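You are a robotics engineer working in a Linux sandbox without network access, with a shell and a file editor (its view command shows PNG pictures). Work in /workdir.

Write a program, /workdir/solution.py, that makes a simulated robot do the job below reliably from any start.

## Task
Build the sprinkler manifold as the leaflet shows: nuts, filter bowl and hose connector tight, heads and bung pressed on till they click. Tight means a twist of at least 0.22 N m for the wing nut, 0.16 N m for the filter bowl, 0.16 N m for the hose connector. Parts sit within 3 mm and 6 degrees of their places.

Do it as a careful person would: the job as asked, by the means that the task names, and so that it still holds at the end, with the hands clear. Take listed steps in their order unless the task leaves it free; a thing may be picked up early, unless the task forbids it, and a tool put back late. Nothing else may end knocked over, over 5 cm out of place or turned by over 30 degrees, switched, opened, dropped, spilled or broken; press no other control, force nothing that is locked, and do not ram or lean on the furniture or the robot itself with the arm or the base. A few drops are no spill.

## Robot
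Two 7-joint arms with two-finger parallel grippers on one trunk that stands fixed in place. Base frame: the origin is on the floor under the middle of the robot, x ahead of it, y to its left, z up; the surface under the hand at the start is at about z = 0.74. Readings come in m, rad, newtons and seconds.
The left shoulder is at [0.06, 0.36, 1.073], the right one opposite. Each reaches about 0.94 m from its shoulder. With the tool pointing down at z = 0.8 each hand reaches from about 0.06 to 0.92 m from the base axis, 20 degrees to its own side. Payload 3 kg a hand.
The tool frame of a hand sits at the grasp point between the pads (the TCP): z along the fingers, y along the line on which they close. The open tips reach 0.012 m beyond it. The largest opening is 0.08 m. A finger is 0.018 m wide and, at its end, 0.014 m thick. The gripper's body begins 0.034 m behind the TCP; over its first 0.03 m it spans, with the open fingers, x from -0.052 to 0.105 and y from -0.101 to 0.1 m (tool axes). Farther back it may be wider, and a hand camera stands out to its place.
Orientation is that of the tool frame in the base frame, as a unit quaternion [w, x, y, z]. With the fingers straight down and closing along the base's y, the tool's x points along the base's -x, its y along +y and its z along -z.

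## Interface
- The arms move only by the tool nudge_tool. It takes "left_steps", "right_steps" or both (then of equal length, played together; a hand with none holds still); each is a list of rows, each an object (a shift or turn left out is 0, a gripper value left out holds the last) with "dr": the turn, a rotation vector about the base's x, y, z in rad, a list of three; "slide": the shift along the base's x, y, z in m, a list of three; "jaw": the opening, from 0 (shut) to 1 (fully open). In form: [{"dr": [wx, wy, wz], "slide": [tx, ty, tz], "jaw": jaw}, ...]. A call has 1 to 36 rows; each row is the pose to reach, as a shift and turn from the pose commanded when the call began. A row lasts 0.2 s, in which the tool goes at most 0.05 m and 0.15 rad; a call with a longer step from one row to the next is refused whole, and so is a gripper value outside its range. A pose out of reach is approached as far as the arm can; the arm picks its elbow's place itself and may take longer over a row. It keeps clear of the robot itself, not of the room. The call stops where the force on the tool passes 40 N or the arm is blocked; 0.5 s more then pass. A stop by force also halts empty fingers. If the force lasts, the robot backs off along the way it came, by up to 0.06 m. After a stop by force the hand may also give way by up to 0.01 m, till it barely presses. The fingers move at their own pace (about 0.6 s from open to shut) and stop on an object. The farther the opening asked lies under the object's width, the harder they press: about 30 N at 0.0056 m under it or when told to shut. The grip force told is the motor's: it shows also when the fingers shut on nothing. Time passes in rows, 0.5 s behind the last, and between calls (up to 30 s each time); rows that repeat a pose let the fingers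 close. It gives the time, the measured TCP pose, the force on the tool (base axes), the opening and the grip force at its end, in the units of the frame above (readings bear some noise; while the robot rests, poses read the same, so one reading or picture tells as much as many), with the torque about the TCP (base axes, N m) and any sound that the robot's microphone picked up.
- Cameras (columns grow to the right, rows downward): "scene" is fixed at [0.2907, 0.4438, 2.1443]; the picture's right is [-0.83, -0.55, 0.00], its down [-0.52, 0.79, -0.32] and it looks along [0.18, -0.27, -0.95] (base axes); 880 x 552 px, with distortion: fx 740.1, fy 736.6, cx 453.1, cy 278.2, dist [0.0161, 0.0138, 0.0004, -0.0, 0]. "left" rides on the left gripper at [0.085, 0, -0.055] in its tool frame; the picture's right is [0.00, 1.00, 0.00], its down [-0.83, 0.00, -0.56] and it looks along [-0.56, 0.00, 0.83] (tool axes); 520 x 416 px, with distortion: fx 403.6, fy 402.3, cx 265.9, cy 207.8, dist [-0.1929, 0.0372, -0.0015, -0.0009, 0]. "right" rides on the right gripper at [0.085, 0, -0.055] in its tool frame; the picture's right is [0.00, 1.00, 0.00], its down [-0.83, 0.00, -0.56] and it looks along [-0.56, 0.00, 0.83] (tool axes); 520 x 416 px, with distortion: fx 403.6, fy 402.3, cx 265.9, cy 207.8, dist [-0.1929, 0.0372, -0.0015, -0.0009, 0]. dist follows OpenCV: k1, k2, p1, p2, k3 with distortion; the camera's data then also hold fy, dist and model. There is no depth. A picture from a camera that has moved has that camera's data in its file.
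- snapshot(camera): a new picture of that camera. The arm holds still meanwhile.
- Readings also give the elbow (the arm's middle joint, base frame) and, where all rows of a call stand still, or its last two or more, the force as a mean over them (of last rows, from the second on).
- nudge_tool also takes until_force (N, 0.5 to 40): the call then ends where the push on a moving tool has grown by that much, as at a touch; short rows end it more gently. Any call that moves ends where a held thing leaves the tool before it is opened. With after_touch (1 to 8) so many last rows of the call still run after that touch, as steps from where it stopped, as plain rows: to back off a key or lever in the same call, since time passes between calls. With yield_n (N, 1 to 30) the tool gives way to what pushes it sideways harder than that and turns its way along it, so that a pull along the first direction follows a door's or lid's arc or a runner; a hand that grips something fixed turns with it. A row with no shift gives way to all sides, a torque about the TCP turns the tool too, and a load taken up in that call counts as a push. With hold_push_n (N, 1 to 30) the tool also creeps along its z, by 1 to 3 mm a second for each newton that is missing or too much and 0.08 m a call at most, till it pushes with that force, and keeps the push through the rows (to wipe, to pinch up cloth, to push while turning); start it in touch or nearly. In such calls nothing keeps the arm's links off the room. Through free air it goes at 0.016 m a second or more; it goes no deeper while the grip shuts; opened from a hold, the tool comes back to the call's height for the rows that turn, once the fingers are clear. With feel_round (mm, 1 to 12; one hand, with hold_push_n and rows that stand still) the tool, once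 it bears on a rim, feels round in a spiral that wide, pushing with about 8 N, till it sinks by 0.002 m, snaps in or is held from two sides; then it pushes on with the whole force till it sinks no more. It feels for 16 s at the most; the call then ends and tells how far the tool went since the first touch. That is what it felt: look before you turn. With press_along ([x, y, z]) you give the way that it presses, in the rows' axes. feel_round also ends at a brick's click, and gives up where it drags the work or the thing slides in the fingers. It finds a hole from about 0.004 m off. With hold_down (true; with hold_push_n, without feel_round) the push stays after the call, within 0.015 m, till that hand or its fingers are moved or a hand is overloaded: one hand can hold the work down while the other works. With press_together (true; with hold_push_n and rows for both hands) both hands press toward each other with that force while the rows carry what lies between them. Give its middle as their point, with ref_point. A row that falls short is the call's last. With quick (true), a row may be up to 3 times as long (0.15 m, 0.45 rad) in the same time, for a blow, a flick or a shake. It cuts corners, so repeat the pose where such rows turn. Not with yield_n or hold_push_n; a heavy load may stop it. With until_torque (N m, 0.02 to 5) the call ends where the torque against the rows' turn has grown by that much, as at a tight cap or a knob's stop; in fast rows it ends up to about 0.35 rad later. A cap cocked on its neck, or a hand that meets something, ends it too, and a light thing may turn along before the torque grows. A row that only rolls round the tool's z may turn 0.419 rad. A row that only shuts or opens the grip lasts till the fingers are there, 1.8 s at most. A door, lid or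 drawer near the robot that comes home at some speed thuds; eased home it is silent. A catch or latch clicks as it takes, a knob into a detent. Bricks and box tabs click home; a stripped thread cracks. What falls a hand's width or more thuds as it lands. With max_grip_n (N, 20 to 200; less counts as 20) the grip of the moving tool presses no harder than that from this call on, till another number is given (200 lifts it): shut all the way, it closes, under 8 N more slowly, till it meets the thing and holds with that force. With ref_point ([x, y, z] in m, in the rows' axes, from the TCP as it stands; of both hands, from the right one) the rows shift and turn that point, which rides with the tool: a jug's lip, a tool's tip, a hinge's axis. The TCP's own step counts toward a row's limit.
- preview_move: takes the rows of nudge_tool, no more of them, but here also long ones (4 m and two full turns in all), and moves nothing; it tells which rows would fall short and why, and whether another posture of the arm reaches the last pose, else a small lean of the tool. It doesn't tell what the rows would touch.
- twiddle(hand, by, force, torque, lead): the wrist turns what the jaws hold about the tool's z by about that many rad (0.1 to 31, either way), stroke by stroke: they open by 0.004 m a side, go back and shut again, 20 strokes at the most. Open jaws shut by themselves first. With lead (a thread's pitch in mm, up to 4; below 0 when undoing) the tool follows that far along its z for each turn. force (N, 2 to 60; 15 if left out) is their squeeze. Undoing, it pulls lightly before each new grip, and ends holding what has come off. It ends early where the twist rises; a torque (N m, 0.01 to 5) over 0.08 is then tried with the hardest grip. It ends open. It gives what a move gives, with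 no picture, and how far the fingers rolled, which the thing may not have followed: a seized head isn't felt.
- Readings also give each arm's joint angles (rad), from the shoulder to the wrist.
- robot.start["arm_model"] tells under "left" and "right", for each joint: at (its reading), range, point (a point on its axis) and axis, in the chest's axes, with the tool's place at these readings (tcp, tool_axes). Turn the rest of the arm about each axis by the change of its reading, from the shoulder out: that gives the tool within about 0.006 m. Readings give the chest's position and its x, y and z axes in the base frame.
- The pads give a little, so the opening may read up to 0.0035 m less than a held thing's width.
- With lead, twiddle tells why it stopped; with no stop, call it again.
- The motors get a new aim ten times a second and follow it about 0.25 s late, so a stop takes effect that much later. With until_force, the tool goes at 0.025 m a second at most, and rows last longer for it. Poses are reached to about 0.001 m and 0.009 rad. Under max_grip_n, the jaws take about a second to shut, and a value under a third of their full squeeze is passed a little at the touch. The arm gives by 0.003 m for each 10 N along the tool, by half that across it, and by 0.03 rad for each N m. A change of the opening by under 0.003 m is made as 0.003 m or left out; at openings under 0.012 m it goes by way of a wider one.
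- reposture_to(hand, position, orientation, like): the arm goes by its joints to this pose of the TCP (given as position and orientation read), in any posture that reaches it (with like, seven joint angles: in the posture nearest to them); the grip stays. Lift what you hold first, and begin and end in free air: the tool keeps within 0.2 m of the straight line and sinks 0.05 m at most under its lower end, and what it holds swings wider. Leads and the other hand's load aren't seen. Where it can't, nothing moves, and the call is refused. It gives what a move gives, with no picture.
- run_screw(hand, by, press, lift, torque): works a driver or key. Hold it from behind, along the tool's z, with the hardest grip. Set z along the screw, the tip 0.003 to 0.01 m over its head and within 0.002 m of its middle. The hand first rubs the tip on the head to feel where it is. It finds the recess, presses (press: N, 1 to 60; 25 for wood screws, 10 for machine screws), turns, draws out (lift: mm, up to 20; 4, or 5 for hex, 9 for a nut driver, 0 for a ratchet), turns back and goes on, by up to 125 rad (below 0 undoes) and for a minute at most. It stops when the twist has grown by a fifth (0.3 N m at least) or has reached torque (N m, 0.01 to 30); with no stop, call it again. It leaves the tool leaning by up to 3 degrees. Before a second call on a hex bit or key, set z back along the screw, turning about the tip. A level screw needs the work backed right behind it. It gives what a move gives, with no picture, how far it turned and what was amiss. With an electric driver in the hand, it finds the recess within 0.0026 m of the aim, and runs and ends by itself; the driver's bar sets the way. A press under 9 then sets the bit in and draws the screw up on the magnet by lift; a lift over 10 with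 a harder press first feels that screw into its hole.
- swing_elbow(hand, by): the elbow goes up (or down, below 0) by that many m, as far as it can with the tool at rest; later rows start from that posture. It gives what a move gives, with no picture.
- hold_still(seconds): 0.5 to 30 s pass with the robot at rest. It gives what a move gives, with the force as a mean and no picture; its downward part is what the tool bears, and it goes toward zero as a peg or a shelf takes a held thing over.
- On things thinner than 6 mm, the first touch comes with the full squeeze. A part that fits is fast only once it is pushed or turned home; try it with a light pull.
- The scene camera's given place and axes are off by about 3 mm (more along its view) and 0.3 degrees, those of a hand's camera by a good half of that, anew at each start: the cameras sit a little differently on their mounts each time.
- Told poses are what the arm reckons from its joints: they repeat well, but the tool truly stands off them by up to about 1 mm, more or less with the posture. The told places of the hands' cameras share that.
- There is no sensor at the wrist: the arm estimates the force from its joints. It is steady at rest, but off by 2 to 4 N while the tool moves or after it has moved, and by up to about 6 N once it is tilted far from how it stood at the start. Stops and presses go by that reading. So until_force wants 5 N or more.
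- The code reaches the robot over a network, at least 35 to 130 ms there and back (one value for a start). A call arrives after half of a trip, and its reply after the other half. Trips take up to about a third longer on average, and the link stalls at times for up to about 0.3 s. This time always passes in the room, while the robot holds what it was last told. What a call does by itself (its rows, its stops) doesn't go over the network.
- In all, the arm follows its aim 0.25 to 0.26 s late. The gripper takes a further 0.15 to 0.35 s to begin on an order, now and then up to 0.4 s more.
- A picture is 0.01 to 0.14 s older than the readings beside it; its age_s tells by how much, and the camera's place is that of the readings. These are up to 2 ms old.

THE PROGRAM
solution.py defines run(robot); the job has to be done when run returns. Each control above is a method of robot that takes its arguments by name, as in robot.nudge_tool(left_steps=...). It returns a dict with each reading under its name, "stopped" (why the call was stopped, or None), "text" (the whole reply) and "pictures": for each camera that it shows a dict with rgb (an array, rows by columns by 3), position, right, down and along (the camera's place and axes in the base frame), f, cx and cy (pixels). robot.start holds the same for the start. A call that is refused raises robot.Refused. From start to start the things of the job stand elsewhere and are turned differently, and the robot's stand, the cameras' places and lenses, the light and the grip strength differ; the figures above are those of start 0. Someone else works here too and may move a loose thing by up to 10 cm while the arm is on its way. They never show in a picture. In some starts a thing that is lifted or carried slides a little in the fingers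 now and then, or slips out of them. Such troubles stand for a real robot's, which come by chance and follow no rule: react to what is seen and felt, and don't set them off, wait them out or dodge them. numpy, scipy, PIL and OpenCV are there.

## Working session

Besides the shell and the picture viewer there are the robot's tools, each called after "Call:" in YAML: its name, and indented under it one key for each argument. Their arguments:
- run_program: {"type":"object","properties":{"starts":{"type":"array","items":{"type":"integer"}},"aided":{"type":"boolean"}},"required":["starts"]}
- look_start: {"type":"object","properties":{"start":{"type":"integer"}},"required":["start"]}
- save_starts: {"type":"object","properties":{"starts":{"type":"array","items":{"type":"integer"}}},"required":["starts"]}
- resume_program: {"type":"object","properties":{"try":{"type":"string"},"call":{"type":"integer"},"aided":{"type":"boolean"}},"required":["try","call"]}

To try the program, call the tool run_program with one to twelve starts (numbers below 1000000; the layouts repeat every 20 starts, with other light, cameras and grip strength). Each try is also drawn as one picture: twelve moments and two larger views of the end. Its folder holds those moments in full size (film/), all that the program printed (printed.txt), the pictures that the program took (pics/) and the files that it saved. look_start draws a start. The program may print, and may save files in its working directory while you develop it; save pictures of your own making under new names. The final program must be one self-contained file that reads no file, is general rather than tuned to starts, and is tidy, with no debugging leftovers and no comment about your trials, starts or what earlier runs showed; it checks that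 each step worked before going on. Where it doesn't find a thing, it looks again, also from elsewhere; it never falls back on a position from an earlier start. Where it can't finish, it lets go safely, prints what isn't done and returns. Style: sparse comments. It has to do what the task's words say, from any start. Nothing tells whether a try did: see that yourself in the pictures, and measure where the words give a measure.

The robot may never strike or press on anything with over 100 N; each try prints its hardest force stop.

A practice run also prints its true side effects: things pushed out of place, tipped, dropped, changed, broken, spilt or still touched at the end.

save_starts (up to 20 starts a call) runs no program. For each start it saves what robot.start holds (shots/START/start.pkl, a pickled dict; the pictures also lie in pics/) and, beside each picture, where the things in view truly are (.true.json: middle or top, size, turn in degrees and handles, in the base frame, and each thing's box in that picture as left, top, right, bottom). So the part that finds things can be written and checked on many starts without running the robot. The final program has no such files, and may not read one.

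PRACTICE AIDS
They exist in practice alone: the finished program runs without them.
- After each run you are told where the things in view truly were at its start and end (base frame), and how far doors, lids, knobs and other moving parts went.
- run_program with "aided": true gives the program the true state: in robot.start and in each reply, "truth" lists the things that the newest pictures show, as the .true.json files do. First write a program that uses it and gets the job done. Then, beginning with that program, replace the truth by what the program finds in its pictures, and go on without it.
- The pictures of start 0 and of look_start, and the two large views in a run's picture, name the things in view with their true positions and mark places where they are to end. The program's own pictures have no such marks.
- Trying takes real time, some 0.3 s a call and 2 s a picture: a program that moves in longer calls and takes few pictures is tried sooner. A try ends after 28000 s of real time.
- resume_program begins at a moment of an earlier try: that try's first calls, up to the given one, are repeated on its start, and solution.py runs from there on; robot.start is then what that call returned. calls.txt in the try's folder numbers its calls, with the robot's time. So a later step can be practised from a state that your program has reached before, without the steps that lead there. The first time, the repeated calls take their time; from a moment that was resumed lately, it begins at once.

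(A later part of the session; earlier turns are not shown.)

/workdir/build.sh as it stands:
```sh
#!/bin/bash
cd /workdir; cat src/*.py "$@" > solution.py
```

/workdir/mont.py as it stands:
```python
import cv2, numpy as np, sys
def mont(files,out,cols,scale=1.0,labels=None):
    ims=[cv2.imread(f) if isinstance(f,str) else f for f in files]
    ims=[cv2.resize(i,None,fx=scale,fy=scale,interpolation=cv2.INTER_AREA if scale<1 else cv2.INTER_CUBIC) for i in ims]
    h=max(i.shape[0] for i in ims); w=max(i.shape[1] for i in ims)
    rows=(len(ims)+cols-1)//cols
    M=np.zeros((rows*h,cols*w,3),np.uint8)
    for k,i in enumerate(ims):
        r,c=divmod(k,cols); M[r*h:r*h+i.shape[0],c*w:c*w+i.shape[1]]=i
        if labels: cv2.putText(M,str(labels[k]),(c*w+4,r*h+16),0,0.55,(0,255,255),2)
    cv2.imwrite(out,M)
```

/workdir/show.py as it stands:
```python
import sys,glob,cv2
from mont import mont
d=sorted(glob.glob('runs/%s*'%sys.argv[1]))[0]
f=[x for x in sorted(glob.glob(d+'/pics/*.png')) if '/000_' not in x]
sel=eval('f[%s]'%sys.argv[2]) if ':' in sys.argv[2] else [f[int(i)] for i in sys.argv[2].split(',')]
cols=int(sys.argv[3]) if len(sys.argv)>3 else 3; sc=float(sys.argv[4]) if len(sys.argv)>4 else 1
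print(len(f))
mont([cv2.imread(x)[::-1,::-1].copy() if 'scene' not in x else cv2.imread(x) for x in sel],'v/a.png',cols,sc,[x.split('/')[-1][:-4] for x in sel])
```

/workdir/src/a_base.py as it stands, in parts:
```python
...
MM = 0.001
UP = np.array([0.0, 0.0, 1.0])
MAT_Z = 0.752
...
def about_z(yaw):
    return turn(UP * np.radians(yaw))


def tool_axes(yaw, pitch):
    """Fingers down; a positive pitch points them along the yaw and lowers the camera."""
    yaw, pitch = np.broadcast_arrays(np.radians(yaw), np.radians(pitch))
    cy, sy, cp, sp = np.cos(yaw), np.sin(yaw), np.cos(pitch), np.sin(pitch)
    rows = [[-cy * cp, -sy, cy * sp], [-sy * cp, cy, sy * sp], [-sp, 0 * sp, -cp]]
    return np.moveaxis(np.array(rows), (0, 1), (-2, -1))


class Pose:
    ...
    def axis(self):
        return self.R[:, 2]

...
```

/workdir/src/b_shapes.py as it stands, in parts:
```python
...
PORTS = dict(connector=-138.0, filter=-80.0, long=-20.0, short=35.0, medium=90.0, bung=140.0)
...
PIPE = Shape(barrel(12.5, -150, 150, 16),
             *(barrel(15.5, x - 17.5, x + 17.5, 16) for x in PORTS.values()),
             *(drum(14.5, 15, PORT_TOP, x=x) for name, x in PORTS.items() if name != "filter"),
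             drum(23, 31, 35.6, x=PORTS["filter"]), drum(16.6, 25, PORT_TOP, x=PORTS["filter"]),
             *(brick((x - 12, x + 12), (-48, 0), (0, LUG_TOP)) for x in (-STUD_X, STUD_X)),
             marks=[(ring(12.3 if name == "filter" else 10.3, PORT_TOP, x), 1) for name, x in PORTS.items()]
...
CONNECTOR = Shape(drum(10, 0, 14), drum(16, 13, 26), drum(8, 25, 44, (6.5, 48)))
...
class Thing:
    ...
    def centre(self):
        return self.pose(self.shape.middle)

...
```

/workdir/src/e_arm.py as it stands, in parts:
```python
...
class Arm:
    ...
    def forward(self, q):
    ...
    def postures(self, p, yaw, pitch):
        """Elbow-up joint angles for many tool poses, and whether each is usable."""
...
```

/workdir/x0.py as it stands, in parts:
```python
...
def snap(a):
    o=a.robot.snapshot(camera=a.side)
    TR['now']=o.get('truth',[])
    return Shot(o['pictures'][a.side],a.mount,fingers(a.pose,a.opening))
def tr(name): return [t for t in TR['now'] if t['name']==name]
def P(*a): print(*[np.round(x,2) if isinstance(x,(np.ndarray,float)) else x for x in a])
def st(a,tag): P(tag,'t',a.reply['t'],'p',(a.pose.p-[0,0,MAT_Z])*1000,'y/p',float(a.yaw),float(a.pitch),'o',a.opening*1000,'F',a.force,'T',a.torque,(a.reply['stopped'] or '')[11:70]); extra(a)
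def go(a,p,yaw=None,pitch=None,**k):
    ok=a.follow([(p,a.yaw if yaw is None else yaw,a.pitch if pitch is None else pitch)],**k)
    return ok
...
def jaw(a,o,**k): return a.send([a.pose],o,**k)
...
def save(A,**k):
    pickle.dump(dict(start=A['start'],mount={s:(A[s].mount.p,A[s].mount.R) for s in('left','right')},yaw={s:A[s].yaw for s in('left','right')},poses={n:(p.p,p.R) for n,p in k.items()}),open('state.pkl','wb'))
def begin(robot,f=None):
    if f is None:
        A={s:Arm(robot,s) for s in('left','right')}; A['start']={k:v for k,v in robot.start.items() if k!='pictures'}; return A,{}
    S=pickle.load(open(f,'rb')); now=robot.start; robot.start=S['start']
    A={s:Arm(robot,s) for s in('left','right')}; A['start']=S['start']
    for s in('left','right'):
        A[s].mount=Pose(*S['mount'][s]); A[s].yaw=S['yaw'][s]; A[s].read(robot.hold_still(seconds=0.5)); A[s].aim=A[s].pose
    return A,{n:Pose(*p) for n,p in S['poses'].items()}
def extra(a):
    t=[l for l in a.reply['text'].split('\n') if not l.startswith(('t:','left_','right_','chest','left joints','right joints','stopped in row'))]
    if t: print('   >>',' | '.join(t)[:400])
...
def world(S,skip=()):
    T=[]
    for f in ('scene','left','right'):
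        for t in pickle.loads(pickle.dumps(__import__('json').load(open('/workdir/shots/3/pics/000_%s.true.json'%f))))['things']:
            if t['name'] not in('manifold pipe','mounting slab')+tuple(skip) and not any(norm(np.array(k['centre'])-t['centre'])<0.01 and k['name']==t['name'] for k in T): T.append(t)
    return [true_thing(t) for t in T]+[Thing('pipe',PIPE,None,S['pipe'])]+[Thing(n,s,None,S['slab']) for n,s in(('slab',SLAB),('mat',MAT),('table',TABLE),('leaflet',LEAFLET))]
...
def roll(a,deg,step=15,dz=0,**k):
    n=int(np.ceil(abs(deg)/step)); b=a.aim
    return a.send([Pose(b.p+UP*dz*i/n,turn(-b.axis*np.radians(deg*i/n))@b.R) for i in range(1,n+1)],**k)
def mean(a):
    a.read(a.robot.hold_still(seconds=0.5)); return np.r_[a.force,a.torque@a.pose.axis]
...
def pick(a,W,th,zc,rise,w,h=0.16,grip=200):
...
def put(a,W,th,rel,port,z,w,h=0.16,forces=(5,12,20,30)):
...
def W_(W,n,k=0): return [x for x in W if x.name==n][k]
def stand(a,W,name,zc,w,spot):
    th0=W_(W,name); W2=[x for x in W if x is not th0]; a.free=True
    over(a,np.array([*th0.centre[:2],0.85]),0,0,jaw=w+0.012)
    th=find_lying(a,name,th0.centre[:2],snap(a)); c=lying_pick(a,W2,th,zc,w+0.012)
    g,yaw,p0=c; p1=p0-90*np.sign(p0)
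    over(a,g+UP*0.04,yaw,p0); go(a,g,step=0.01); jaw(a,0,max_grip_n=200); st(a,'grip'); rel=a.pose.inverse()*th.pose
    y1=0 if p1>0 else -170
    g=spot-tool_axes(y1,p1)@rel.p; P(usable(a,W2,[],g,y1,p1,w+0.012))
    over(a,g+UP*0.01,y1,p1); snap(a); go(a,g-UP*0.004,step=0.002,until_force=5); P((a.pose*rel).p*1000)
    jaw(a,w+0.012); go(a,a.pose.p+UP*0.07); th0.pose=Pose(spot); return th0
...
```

Call:
resume_program:
  try: "021_start3"
  call: 301
  aided: true

```text
start 3: the program ran to its end; ended at 632 s after 73 calls; force stops 0; side effects: none; picture: runs/022_start3/film.png
truly, at the start (base frame, m): manifold pipe middle [0.5, 0.001, 0.775], turned -95.0 degrees; rubber grommet middle [0.45, -0.403, 0.763], turned -4.0 degrees; long riser middle [0.655, -0.308, 0.818], turned -95.0 degrees; rubber grommet middle [0.427, -0.283, 0.763], turned -141.0 degrees; short riser middle [0.609, -0.33, 0.792], turned -18.0 degrees; rubber grommet middle [0.519, -0.45, 0.763], turned -9.0 degrees; medium riser middle [0.661, -0.249, 0.808], turned -95.0 degrees; filter screen middle [0.604, 0.317, 0.779], turned 92.0 degrees; wing nut middle [0.568, 0.244, 0.759], turned -169.0 degrees; wing nut middle [0.484, 0.299, 0.759], turned 69.0 degrees; red sprinkler head middle [0.595, -0.376, 0.765], turned 173.0 degrees; green sprinkler head middle [0.423, -0.357, 0.765], turned -102.0 degrees; blue sprinkler head middle [0.701, -0.443, 0.765], turned -123.0 degrees; filter bowl middle [0.698, 0.404, 0.773], turned -138.0 degrees; hose connector middle [0.527, 0.364, 0.768], turned 47.0 degrees; flushing bung middle [0.538, 0.202, 0.765], turned -119.0 degrees
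truly, at the end (base frame, m): manifold pipe middle [0.637, -0.028, 0.8], turned -97.0 degrees; rubber grommet middle [0.638, -0.117, 0.821], turned 49.0 degrees; long riser middle [0.655, -0.308, 0.818], turned -95.0 degrees; rubber grommet middle [0.427, -0.283, 0.763], turned -141.0 degrees; short riser middle [0.609, -0.33, 0.792], turned -18.0 degrees; rubber grommet middle [0.519, -0.45, 0.763], turned -9.0 degrees; medium riser middle [0.638, -0.117, 0.864], turned -133.0 degrees; wing nut middle [0.565, 0.244, 0.759], turned -169.0 degrees; wing nut middle [0.619, 0.021, 0.792], turned -20.0 degrees; red sprinkler head middle [0.595, -0.376, 0.765], turned 173.0 degrees; green sprinkler head middle [0.423, -0.357, 0.765], turned -102.0 degrees; blue sprinkler head middle [0.638, -0.117, 0.918], turned -127.0 degrees; filter bowl middle [0.66, 0.051, 0.848], turned -19.0 degrees; hose connector middle [0.523, 0.368, 0.768], turned 136.0 degrees; flushing bung middle [0.631, -0.167, 0.822], turned -120.0 degrees; mounting slab middle [0.649, -0.029, 0.775], turned -97.0 degrees
filter bowl 0 0.61 [696.02 401.98 773.  ] [-0.74 -0.67  0.  ]
filter bowl 180 0.71 [698.06 403.97 773.  ] [0.74 0.67 0.  ]
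rooms [0. 0. 8. 8. 8. 8. 8.] [42, 42, 42, -138, -138, -138, -138]
grip t 522.7 p [708.7 413.6  22.8] y/p 42.11 -44.98 o 42.7 F [ 0.4  1.2 -0.6] T [ 0.03 -0.07  0.18] 
[0.]
[503.82  71.87 752.46]
  room 8.0 -5.0
filter bowl 0.71 [502.67  71.99   0.     0.     0.     0.  ]
  opening 42.2
  rel 0.67 [ 0.92  0.21 55.  ]
  room 8.0 -5.0
  pipe 0.63 [646.25 -10.28  25.   -95.63   0.     0.  ]
  exact [-0.2   0.35 -0.1 ] -0.04 0.12
  F 5 z [-79.96   0.12  58.9 ] [-0.4  1.2  0.4]
  F 5 z [-79.66   0.15  45.9 ] [ 0.2  1.5 -0.1]
  F 8 z [-79.56   0.16  45.9 ] [0.4 1.6 0.2]
 stroke -65.09 42.1 0.13 3.4
 stroke -64.42 39.7 -0.05 2.0
 stroke -64.01 36.49 0.13 1.7
 stroke -64.27 34.4 0.07 4.4
 stroke -64.17 31.8 0.09 4.4
 stroke 6.31 30.8 0.15 -0.5
[0.817, 0.881] 81.0
[[  1.95  -1.83  -5.84  -9.87 -13.67 -17.72 -21.68 -25.77 -29.55 -33.72 -37.7  -41.37 -45.65 -49.65 -53.49 -57.49 -61.34 -65.51 -69.23 -73.42 -77.41 -81.41 -85.38 -89.6  -93.65]
 [  0.03   0.08   0.06   0.17   0.14   0.07   0.14   0.17   0.09   0.02  -0.03   0.05   0.12   0.04   0.03   0.1    0.07   0.13   0.2    0.02   0.26   0.14   0.23   0.13   0.07]]
[0.816, 0.88] -19.0
```

```bash
cd /workdir && ./py show.py 022 1: 5 0.75; tail -73 runs/022_start3/calls.txt | awk '{printf "%s %s %s;",$1,$2,substr($4,1,4)}'; ls runs/022_start3/film
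```

```text
8
302 511.8 hold;303 512.9 hold;304 515.5 nudg;305 515.6 snap;306 519.5 nudg;307 521.1 nudg;308 522.7 nudg;309 528.9 nudg;310 529.0 snap;311 531.0 nudg;312 532.3 nudg;313 533.3 nudg;314 536.7 nudg;315 536.8 snap;316 538.4 nudg;317 539.9 nudg;318 540.0 snap;319 542.7 nudg;320 542.8 snap;321 543.8 nudg;322 551.4 nudg;323 555.5 nudg;324 557.3 nudg;325 557.4 snap;326 560.0 nudg;327 561.6 nudg;328 563.4 nudg;329 565.0 nudg;330 569.4 nudg;331 571.0 nudg;332 573.0 nudg;333 574.3 nudg;334 578.3 nudg;335 579.9 nudg;336 581.9 nudg;337 583.4 nudg;338 587.4 nudg;339 589.0 nudg;340 590.8 nudg;341 592.2 nudg;342 597.5 nudg;343 599.1 nudg;344 600.9 nudg;345 602.5 nudg;346 605.1 nudg;347 605.1 snap;348 606.2 nudg;349 607.2 nudg;350 608.2 nudg;351 609.2 nudg;352 610.2 nudg;353 611.2 nudg;354 612.2 nudg;355 613.4 nudg;356 614.4 nudg;357 615.4 nudg;358 616.4 nudg;359 617.4 nudg;360 618.4 nudg;361 619.4 nudg;362 620.4 nudg;363 621.4 nudg;364 622.4 nudg;365 623.4 nudg;366 624.4 nudg;367 625.4 nudg;368 626.4 nudg;369 627.4 nudg;370 628.4 nudg;371 629.3 nudg;372 630.3 nudg;373 631.6 nudg;374 631.7 snap;00_352s.png
01_372s.png
02_395s.png
03_420s.png
04_444s.png
05_471s.png
06_500s.png
07_529s.png
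08_557s.png
09_587s.png
10_618s.png
11_632s.png
```

View /workdir/v/a.png

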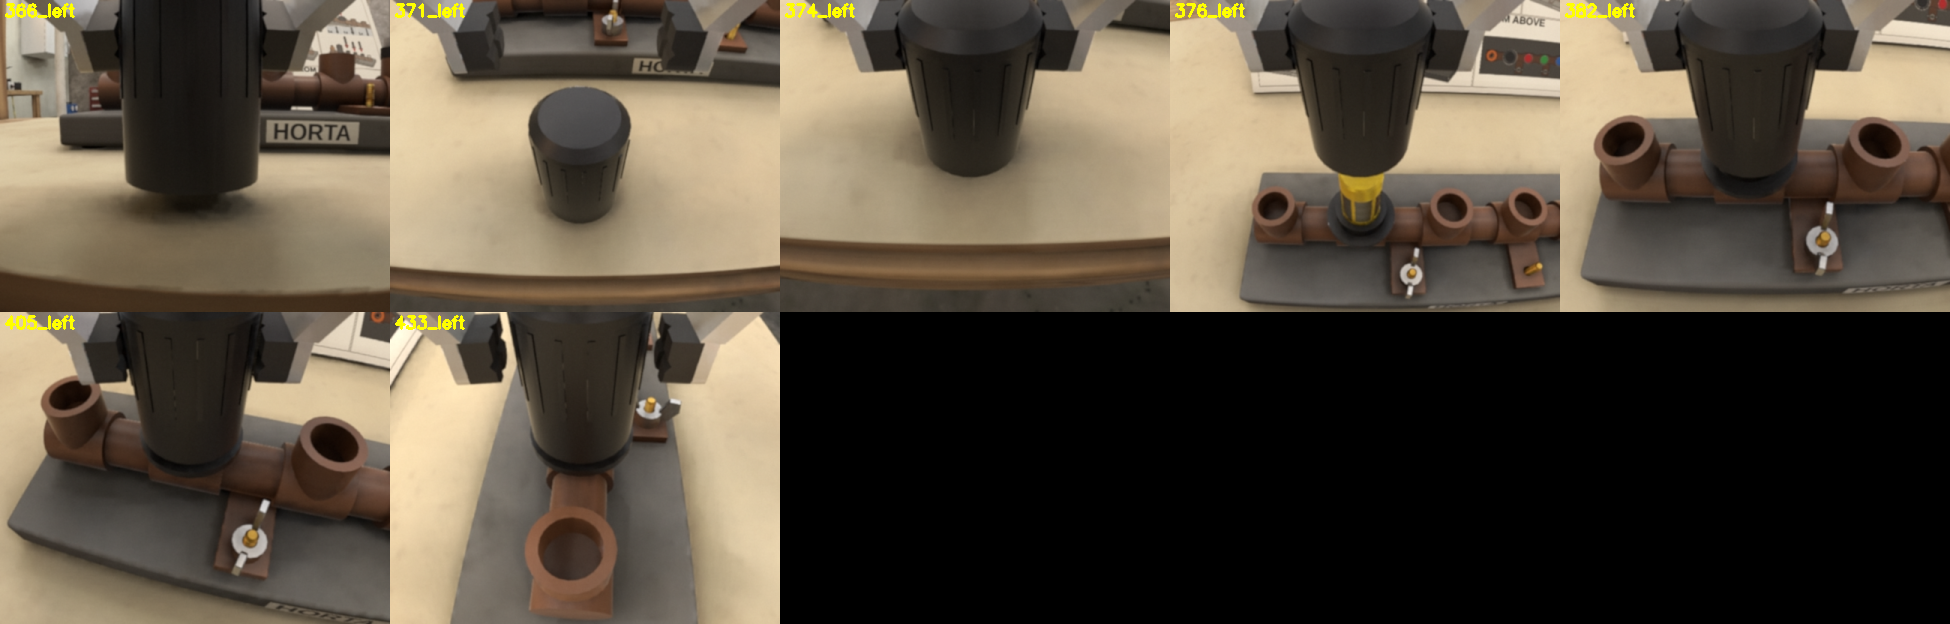

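View /workdir/runs/022_start3/film.png

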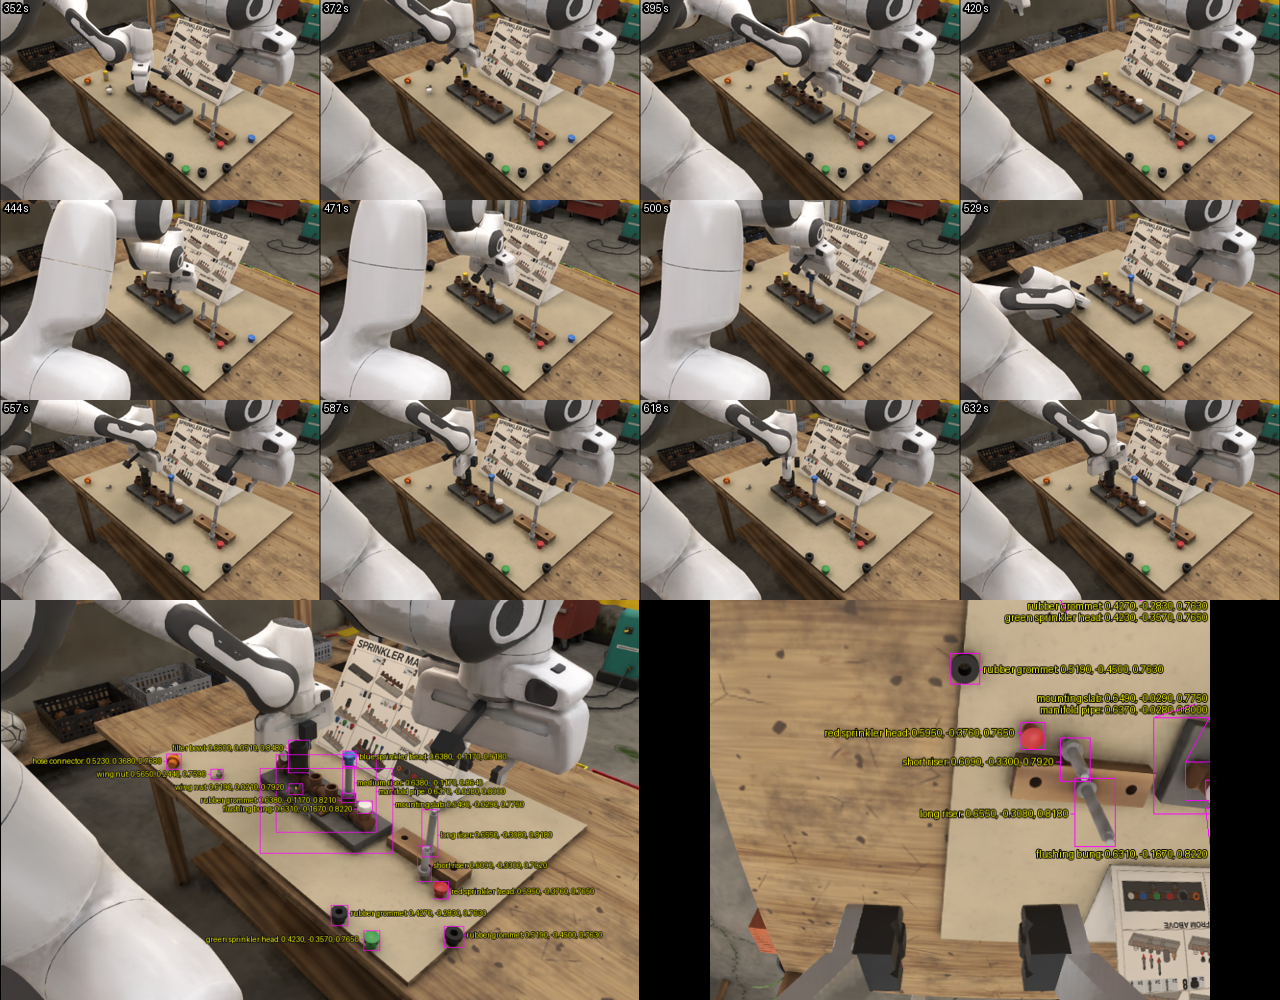

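```bash
cd /workdir && ./py -c "
from mont import mont
import cv2
f=['runs/022_start3/film/%s.png'%x for x in ('06_500s','07_529s','08_557s','09_587s')]
print(cv2.imread(f[0]).shape);mont(f,'v/a.png',2,1.3)"
```

```text
(400, 640, 3)
```

View /workdir/v/a.png

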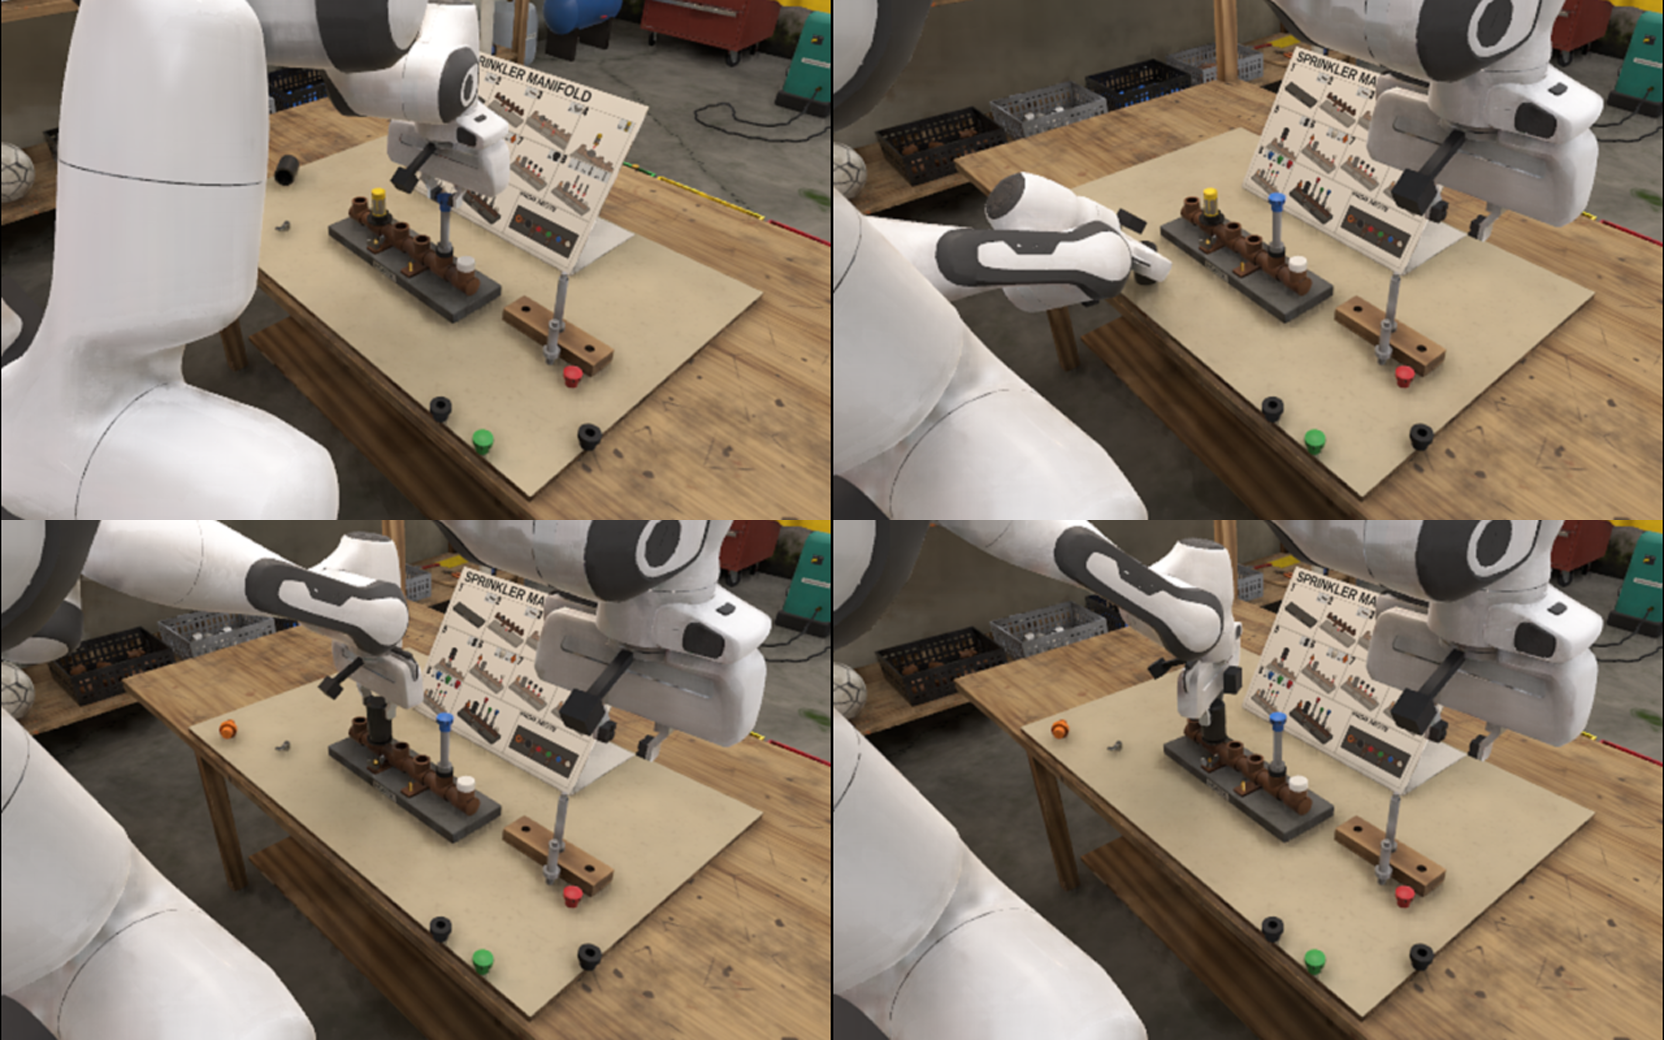

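```bash
cd /workdir
cat >> x0.py <<'E'
def screw_test(a,th,rel,pipe,port,w,grip,n=30,lead=0):
    y0=a.yaw; z0=a.pose.p[2]; c=(a.pose*rel).p; c[:2]=pipe.pose([PORTS[port]*MM,0,0])[:2]
    for i in range(n):
        y1=y0-(120 if i else 60)
        go(a,c-tool_axes(y1,0)@rel.p,y1,0,until_torque=0.3); stop=a.reply['stopped']; F=mean(a); snap(a); t=tr(th.name)[0]
        P(' stroke',float(a.yaw),(a.pose.p-c)*1000,F,t['centre'],t['yaw'],stop and stop[:30]); extra(a)
        if stop: break
        y0=y1+120; jaw(a,w+0.008); go(a,np.r_[c[:2],z0],y0,0); jaw(a,0,max_grip_n=grip)
E
cat > x2.py <<'E'
def run(robot):
    global over
    A,S=begin(robot,'/workdir/runs/021_start3/state.pkl'); a=A['left']; b=A['right']
    W=world(S,('filter screen','flushing bung')); W=[w for w in W if not(w.name=='wing nut' and w.centre[0]<0.5)]; pipe=W_(W,'pipe')
    pipe.pose=Pose([0.6457,-0.0099,0.777],about_z(-95.6))
    old=over
    def over(a,p,yaw,pitch,h=0.16,**k):
        if pitch<40: return old(a,p,yaw,pitch,h,**k)
        go(a,[*a.pose.p[:2],MAT_Z+h]); s0=np.r_[a.pose.p,a.yaw,a.pitch]; s1=np.r_[p[:2],MAT_Z+h,yaw,pitch]; s2=np.r_[p,yaw,pitch]
        for s in [s0+(s1-s0)*t for t in np.linspace(0,1,7)]+[(s1+s2)/2,s2]:
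            go(a,s[:3],*s[3:]); pts=a.forward(a.joints[None])[2][0]; q,ok,_=a.postures(s[:3],*s[3:])
            T=robot.snapshot(camera='scene')['truth']
            P(a.joints,q[0],ok[0],pts[3],pts[5],[(t['centre'],t['yaw']) for t in T if t['name']=='hose connector'])
    th=stand(a,W,'filter bowl',0.045,0.042,S['slab']([-0.07,-0.15,0])); P(a.limits.T)
    over=old
    rel=pick(a,W,th,0.052,0.009,0.042,h=0.2); put(a,W,th,rel,'filter',90,0.042,h=0.2,forces=(5,5))
    screw_test(a,th,rel,pipe,'filter',0.042,200)
    save(A,pipe=pipe.pose,slab=S['slab'])
    o=[]
    for i in range(20):
        roll(a,-4,2); o.append((a.yaw,a.torque[2])); extra(a)
    P(np.array(o).T); jaw(a,0.052); snap(a); print(tr(th.name)[0]['foot_top_z'],tr(th.name)[0]['yaw'])
E
./build.sh x0.py x2.py
```

```text
(no output)
```

Call:
resume_program:
  try: "021_start3"
  call: 301
  aided: true

```text
start 3: the program ran to its end; ended at 708 s after 120 calls; force stops 0; side effects: none; picture: runs/023_start3/film.png
truly, at the start (base frame, m): manifold pipe middle [0.5, 0.001, 0.775], turned -95.0 degrees; rubber grommet middle [0.45, -0.403, 0.763], turned -4.0 degrees; long riser middle [0.655, -0.308, 0.818], turned -95.0 degrees; rubber grommet middle [0.427, -0.283, 0.763], turned -141.0 degrees; short riser middle [0.609, -0.33, 0.792], turned -18.0 degrees; rubber grommet middle [0.519, -0.45, 0.763], turned -9.0 degrees; medium riser middle [0.661, -0.249, 0.808], turned -95.0 degrees; filter screen middle [0.604, 0.317, 0.779], turned 92.0 degrees; wing nut middle [0.568, 0.244, 0.759], turned -169.0 degrees; wing nut middle [0.484, 0.299, 0.759], turned 69.0 degrees; red sprinkler head middle [0.595, -0.376, 0.765], turned 173.0 degrees; green sprinkler head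 middle [0.423, -0.357, 0.765], turned -102.0 degrees; blue sprinkler head middle [0.701, -0.443, 0.765], turned -123.0 degrees; filter bowl middle [0.698, 0.404, 0.773], turned -138.0 degrees; hose connector middle [0.527, 0.364, 0.768], turned 47.0 degrees; flushing bung middle [0.538, 0.202, 0.765], turned -119.0 degrees
truly, at the end (base frame, m): manifold pipe middle [0.634, -0.01, 0.8], turned -96.0 degrees; rubber grommet middle [0.638, -0.099, 0.821], turned 51.0 degrees; long riser middle [0.655, -0.308, 0.818], turned -95.0 degrees; rubber grommet middle [0.427, -0.283, 0.763], turned -141.0 degrees; short riser middle [0.609, -0.33, 0.792], turned -18.0 degrees; rubber grommet middle [0.519, -0.45, 0.763], turned -9.0 degrees; medium riser middle [0.638, -0.099, 0.864], turned -131.0 degrees; wing nut middle [0.568, 0.244, 0.759], turned -169.0 degrees; wing nut middle [0.614, 0.039, 0.792], turned -18.0 degrees; red sprinkler head middle [0.595, -0.376, 0.765], turned 173.0 degrees; green sprinkler head middle [0.423, -0.357, 0.765], turned -102.0 degrees; blue sprinkler head middle [0.638, -0.099, 0.918], turned -125.0 degrees; filter bowl middle [0.654, 0.07, 0.845], turned 122.0 degrees; hose connector middle [0.527, 0.364, 0.768], turned 47.0 degrees; flushing bung middle [0.632, -0.149, 0.822], turned -118.0 degrees; mounting slab middle [0.646, -0.011, 0.775], turned -96.0 degrees
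0.33 1.36] [0.52 0.26 1.12] [([0.527, 0.364, 0.768], 47.0)]
[ 0.33  0.16  0.    2.4  -0.38  0.39  0.91] [ 0.33  0.16 -0.01  2.39 -0.38  0.39  0.91] True [0.18 0.32 1.37] [0.45 0.23 1.1 ] [([0.527, 0.364, 0.768], 47.0)]
[ 0.55  0.14 -0.14  2.44 -1.17  0.26  1.63] [ 0.42  0.14 -0.02  2.44 -1.19  0.27  1.65] True [0.17 0.31 1.37] [0.43 0.2  1.09] [([0.527, 0.364, 0.768], 47.0)]
[ 1.98  0.72 -1.38  2.61 -0.5  -0.26  1.41] [ 0.61  0.13 -0.03  2.43 -1.83  0.41  2.3 ] False [0.05 0.13 1.3 ] [0.35 0.16 1.05] [([0.527, 0.364, 0.768], 47.0)]
[ 1.86  0.87 -1.21  2.58 -0.42 -0.37  1.46] [ 0.63  0.27 -0.03  2.38 -2.    0.45  2.49] False [0.06 0.09 1.25] [0.35 0.16 1.  ] []
[ 1.79  1.02 -1.09  2.53 -0.33 -0.45  1.51] [ 0.66  0.41 -0.04  2.33 -2.13  0.49  2.66] False [0.07 0.06 1.21] [0.35 0.16 0.95] []
[503.33  71.56 752.55]
[[-2.86 -1.73 -2.86  0.1  -2.86 -0.58 -3.65]
 [ 2.86  1.73  2.86  3.04  2.86  3.12  2.08]]
  room 8.0 -5.0
filter bowl 0.68 [502.18  72.29   0.     0.     0.     0.  ]
  opening 42.0
  rel 0.65 [ 0.77  0.34 55.1 ]
  room 8.0 -5.0
  pipe 0.6 [646.18 -10.22  25.   -95.6    0.     0.  ]
  exact [-0.13 -0.3   0.1 ] -0.16 0.01
  F 5 z [-79.54   0.42  59.3 ] [0.6 0.  0.2]
  F 5 z [-79.39  -0.07  45.9 ] [ 0.7  0.4 -0.1]
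 stroke -65.25 [ 0.01 -1.1  54.8 ] [-1.    0.6  -0.8  -0.11] [0.654, 0.068, 0.855] 120.0 None
 stroke -65.41 [ 1.01 -1.8  54.9 ] [ 0.8  -1.5   0.4   0.03] [0.654, 0.069, 0.85] 1.0 None
 stroke -65.0 [ 0.51 -0.9  54.3 ] [-0.5  1.6  0.  -0.1] [0.654, 0.069, 0.85] -119.0 None
 stroke -65.0 [ 0.51 -0.8  54.2 ] [ 0.    0.1  -1.3   0.05] [0.654, 0.069, 0.849] 121.0 None
 stroke -65.25 [ 0.51 -1.1  53.7 ] [ 0.    0.9  -1.7   0.08] [0.654, 0.069, 0.848] 1.0 None
 stroke -65.09 [ 0.51 -1.   53.7 ] [ 4.   -2.4   0.9  -0.02] [0.654, 0.069, 0.848] -119.0 None
 stroke -65.0 [ 0.61 -0.6  54.  ] [-0.4   1.1  -2.6   0.06] [0.654, 0.069, 0.847] 121.0 None
 stroke -65.09 [ 0.11 -0.2  54.3 ] [-0.7   0.7  -3.1  -0.08] [0.654, 0.069, 0.846] 1.0 None
 stroke -65.35 [ 0.61 -1.2  54.1 ] [ 3.3  -2.7  -0.7  -0.03] [0.654, 0.07, 0.846] -120.0 None
 stroke -3.78 [ 1.11 -0.3  54.2 ] [-1.    1.8   0.1  -0.13] [0.654, 0.07, 0.845] -179.0 stopped in row 10 (left hand):
[[ -7.45 -11.59 -15.51 -19.45 -23.32 -27.54 -31.43 -35.53 -39.41 -43.33 -47.18 -50.93 -55.03 -58.98 -63.09 -67.16 -71.04 -73.99 -77.82 -81.97]
 [  0.01   0.01   0.09  -0.13  -0.15   0.03   0.01   0.12   0.05   0.15   0.18   0.17   0.29   0.35   0.34   0.34   0.36   0.85   1.02   0.84]]
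[0.813, 0.877] 122.0
```

```bash
cd /workdir && head -22 runs/023_start3/printed.txt; tail -1 runs/023_start3/calls.txt
```

```text
filter bowl 0 0.6 [696.03 401.97 773.  ] [-0.74 -0.67  0.  ]
filter bowl 180 0.7 [698.08 403.97 773.  ] [0.74 0.67 0.  ]
rooms [0. 0. 8. 8. 8. 8. 8.] [42, 42, 42, -138, -138, -138, -138]
grip t 522.4 p [708.8 414.1  22.9] y/p 42.36 -44.88 o 42.7 F [-1.4  0.7 -0.3] T [-0.04 -0.2   0.13] 
[0.]
[-0.24  1.03  0.04  0.88  0.35  1.91  0.54] [-0.22  1.03  0.01  0.88  0.38  1.91  0.53] True [0.37 0.43 1.16] [0.75 0.51 1.11] [([0.527, 0.364, 0.768], 47.0)]
[-0.09  0.65  0.02  1.51  0.25  1.44  0.46] [-0.08  0.65  0.    1.51  0.26  1.45  0.45] True [0.31 0.38 1.28] [0.68 0.41 1.13] [([0.527, 0.364, 0.768], 47.0)]
[0.04 0.41 0.03 1.9  0.15 1.05 0.47] [0.06 0.41 0.   1.89 0.16 1.06 0.47] True [0.26 0.35 1.33] [0.6  0.33 1.13] [([0.527, 0.364, 0.768], 47.0)]
[ 0.17  0.25  0.04  2.19 -0.02  0.7   0.59] [ 0.21  0.25 -0.    2.19 -0.    0.7   0.58] True [0.21 0.33 1.36] [0.52 0.26 1.12] [([0.527, 0.364, 0.768], 47.0)]
[ 0.33  0.16  0.    2.4  -0.38  0.39  0.91] [ 0.33  0.16 -0.01  2.39 -0.38  0.39  0.91] True [0.18 0.32 1.37] [0.45 0.23 1.1 ] [([0.527, 0.364, 0.768], 47.0)]
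[ 0.55  0.14 -0.14  2.44 -1.17  0.26  1.63] [ 0.42  0.14 -0.02  2.44 -1.19  0.27  1.65] True [0.17 0.31 1.37] [0.43 0.2  1.09] [([0.527, 0.364, 0.768], 47.0)]
[ 1.98  0.72 -1.38  2.61 -0.5  -0.26  1.41] [ 0.61  0.13 -0.03  2.43 -1.83  0.41  2.3 ] False [0.05 0.13 1.3 ] [0.35 0.16 1.05] [([0.527, 0.364, 0.768], 47.0)]
[ 1.86  0.87 -1.21  2.58 -0.42 -0.37  1.46] [ 0.63  0.27 -0.03  2.38 -2.    0.45  2.49] False [0.06 0.09 1.25] [0.35 0.16 1.  ] []
[ 1.79  1.02 -1.09  2.53 -0.33 -0.45  1.51] [ 0.66  0.41 -0.04  2.33 -2.13  0.49  2.66] False [0.07 0.06 1.21] [0.35 0.16 0.95] []
[503.33  71.56 752.55]
[[-2.86 -1.73 -2.86  0.1  -2.86 -0.58 -3.65]
 [ 2.86  1.73  2.86  3.04  2.86  3.12  2.08]]
  room 8.0 -5.0
filter bowl 0.68 [502.18  72.29   0.     0.     0.     0.  ]
  opening 42.0
  rel 0.65 [ 0.77  0.34 55.1 ]
  room 8.0 -5.0
421 708.1 s snapshot
```

```bash
cd /workdir
cat >> x0.py <<'E'
def curve(a,th,c,rel,w,n,grip=200,per=16):
    for k in range(n):
        y=a.yaw; o=[]
        for i in range(per):
            y-=5; go(a,c-tool_axes(y,0)@rel.p,y,0); extra(a); snap(a); o.append((a.yaw,tr(th.name)[0]['yaw'],a.torque[2],a.opening*1000,tr(th.name)[0]['foot_top_z'][0]*1000))
        P(np.array(o).T); jaw(a,w+0.008); go(a,c-tool_axes(y+per*5,0)@rel.p,y+per*5,0); jaw(a,0,max_grip_n=grip)
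    jaw(a,w+0.008)
E
cat > x2.py <<'E'
def run(robot):
    A,S=begin(robot,'/workdir/runs/023_start3/state.pkl'); a=A['left']; b=A['right']
    W=world(S,('filter screen','flushing bung')); W=[w for w in W if not(w.name=='wing nut' and w.centre[0]<0.5)]; pipe=W_(W,'pipe')
    th=W_(W,'filter bowl'); a.free=False
    c=pipe.pose([-0.08,0,0]); c[2]=a.pose.p[2]
    jaw(a,0.05); go(a,c,20,0); jaw(a,0,max_grip_n=200)
    curve(a,th,c,Pose(),0.042,2)
    go(a,c+UP*0.06); th.pose=pipe.pose*Pose([-0.08,0,0.036])
    th=stand(a,W,'hose connector',0.0195,0.032,S['slab']([-0.12,-0.11,0]))
    rel=pick(a,W,th,0.035,0.009,0.016,h=0.2); put(a,W,th,rel,'connector',46,0.016,h=0.2,forces=(5,5))
    screw_test(a,th,rel,pipe,'connector',0.016,200,n=3)
    save(A,pipe=pipe.pose,slab=S['slab'],rel=rel)
E
sed -i 's/y1=0 if p1>0 else -170/y1=-25 if p1>0 else -190/' x0.py
./build.sh x0.py x2.py
```

```text
(no output)
```

Call:
resume_program:
  try: "023_start3"
  call: 399
  aided: true

```text
start 3: the program ran to its end; ended at 782 s after 101 calls; force stops 0; side effects: herb line nipple is still touched; picture: runs/024_start3/film.png
truly, at the start (base frame, m): manifold pipe middle [0.5, 0.001, 0.775], turned -95.0 degrees; rubber grommet middle [0.45, -0.403, 0.763], turned -4.0 degrees; long riser middle [0.655, -0.308, 0.818], turned -95.0 degrees; rubber grommet middle [0.427, -0.283, 0.763], turned -141.0 degrees; short riser middle [0.609, -0.33, 0.792], turned -18.0 degrees; rubber grommet middle [0.519, -0.45, 0.763], turned -9.0 degrees; medium riser middle [0.661, -0.249, 0.808], turned -95.0 degrees; filter screen middle [0.604, 0.317, 0.779], turned 92.0 degrees; wing nut middle [0.568, 0.244, 0.759], turned -169.0 degrees; wing nut middle [0.484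, 0.299, 0.759], turned 69.0 degrees; red sprinkler head middle [0.595, -0.376, 0.765], turned 173.0 degrees; green sprinkler head middle [0.423, -0.357, 0.765], turned -102.0 degrees; blue sprinkler head middle [0.701, -0.443, 0.765], turned -123.0 degrees; filter bowl middle [0.698, 0.404, 0.773], turned -138.0 degrees; hose connector middle [0.527, 0.364, 0.768], turned 47.0 degrees; flushing bung middle [0.538, 0.202, 0.765], turned -119.0 degrees
truly, at the end (base frame, m): manifold pipe middle [0.633, -0.01, 0.8], turned -96.0 degrees; rubber grommet middle [0.638, -0.099, 0.821], turned 51.0 degrees; long riser middle [0.655, -0.308, 0.818], turned -95.0 degrees; rubber grommet middle [0.427, -0.283, 0.763], turned -141.0 degrees; short riser middle [0.609, -0.33, 0.792], turned -18.0 degrees; rubber grommet middle [0.519, -0.45, 0.763], turned -9.0 degrees; medium riser middle [0.638, -0.099, 0.864], turned -131.0 degrees; wing nut middle [0.568, 0.244, 0.759], turned -169.0 degrees; wing nut middle [0.614, 0.039, 0.792], turned -18.0 degrees; red sprinkler head middle [0.595, -0.376, 0.765], turned 173.0 degrees; green sprinkler head middle [0.423, -0.357, 0.765], turned -102.0 degrees; blue sprinkler head middle [0.638, -0.099, 0.918], turned -124.0 degrees; filter bowl middle [0.654, 0.07, 0.845], turned 122.0 degrees; hose connector middle [0.66, 0.127, 0.838], turned 168.0 degrees; flushing bung middle [0.632, -0.149, 0.822], turned -118.0 degrees; mounting slab middle [0.645, -0.011, 0.775], turned -96.0 degrees
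[[ 15.63  10.55   5.73   0.8   -4.47  -9.4  -14.25 -19.34 -24.37 -28.96 -33.83 -38.9  -43.07 -47.28 -53.08 -58.41]
 [176.   171.   166.   161.   156.   151.   146.   141.   136.   132.   129.   124.   122.   122.   122.   122.  ]
 [ -0.14  -0.02  -0.04   0.02   0.06   0.09  -0.06   0.11   0.16   0.13   0.31   0.36   0.61   1.04   0.93   0.78]
 [ 41.3   41.    41.    41.    41.    41.    41.    41.    41.    41.    40.8   40.8   40.8   41.    41.5   41.8 ]
 [813.   813.   813.   813.   813.   813.   813.   813.   813.   813.   813.   813.   813.   813.   813.   813.  ]]
[[ 17.02  12.52   7.11   1.95  -3.32  -8.83 -13.21 -17.38 -22.73 -28.13 -33.24 -38.9  -43.18 -47.39 -52.87 -58.15]
 [122.   122.   122.   122.   122.   122.   122.   122.   122.   122.   122.   122.   122.   122.   122.   122.  ]
 [  0.67   1.09   0.91   0.65   0.57   0.22   0.7    1.17   0.87   0.56   0.45   0.23   0.73   0.96   0.9    0.71]
 [ 40.8   41.    41.5   41.8   41.8   41.3   40.8   41.    41.5   41.8   41.8   41.3   40.8   41.    41.5   41.8 ]
 [813.   813.   813.   813.   813.   813.   813.   813.   813.   813.   813.   813.   813.   813.   813.   813.  ]]
hose connector 0 0.66 [527.38 364.51 768.  ] [0.69 0.73 0.  ]
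hose connector 180 0.29 [527.74 363.31 768.  ] [-0.75 -0.66  0.  ]
rooms [8. 8. 8. 8. 3. 0. 0.] [46, 46, 46, -134, -134, -134, -134]
grip t 750.1 p [525.8 363.4  17.8] y/p 46.52 -51.44 o 30.7 F [ 0.1  0.4 -1.4] T [ 0.03 -0.06  0.04] 
[0.]
[547.39 118.25 752.7 ]
  room 8.0 -5.0
hose connector 0.67 [547.48 118.54   0.     0.     0.     0.  ]
  opening 15.6
  rel 0.54 [-0.65  0.05 38.3 ]
  room 8.0 55.0
  pipe 0.66 [646.14 -10.23  25.   -95.45   0.     0.  ]
  exact [ 0.78  0.01 -0.3 ] -0.23 0.1
  F 5 z [-138.42    0.81   37.8 ] [-1.4  0.6  0.8]
  F 5 z [-138.42    0.81   37.8 ] [-0.4 -0.3  0.5]
 stroke 3.67 [ 0.45 -0.15 38.1 ] [-0.9   0.1   0.1  -0.09] [0.66, 0.127, 0.838] 168.0 stopped in row 9 (left hand):
```

```bash
cd /workdir && tail -1 runs/024_start3/calls.txt
sed -i 's/until_torque=0.3)/until_torque=0.45)/' x0.py
cat > x2.py <<'E'
def run(robot):
    A,S=begin(robot,'/workdir/runs/024_start3/state.pkl'); a=A['left']; b=A['right']
    pipe=Thing('pipe',PIPE,None,S['pipe']); th=Thing('hose connector',CONNECTOR); a.free=False; rel=S['rel']
    screw_test(a,th,rel,pipe,'connector',0.016,200,n=11)
    c=pipe.pose([-0.138,0,0]); c[2]=a.pose.p[2]
    jaw(a,0.024); go(a,c,20,0); jaw(a,0,max_grip_n=200)
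    curve(a,th,c,Pose(),0.016,1)
    c[2]=pipe.pose.p[2]+0.0595
    jaw(a,0.04); go(a,a.pose.p,-70,0); go(a,c,-70,0,step=0.005,until_force=8); st(a,'dn'); jaw(a,0,max_grip_n=200)
    curve(a,th,c,Pose(),0.032,1,per=9)
    go(a,c+UP*0.08); snap(a)
E
./build.sh x0.py x2.py
```

```text
500 781.5 s snapshot
```

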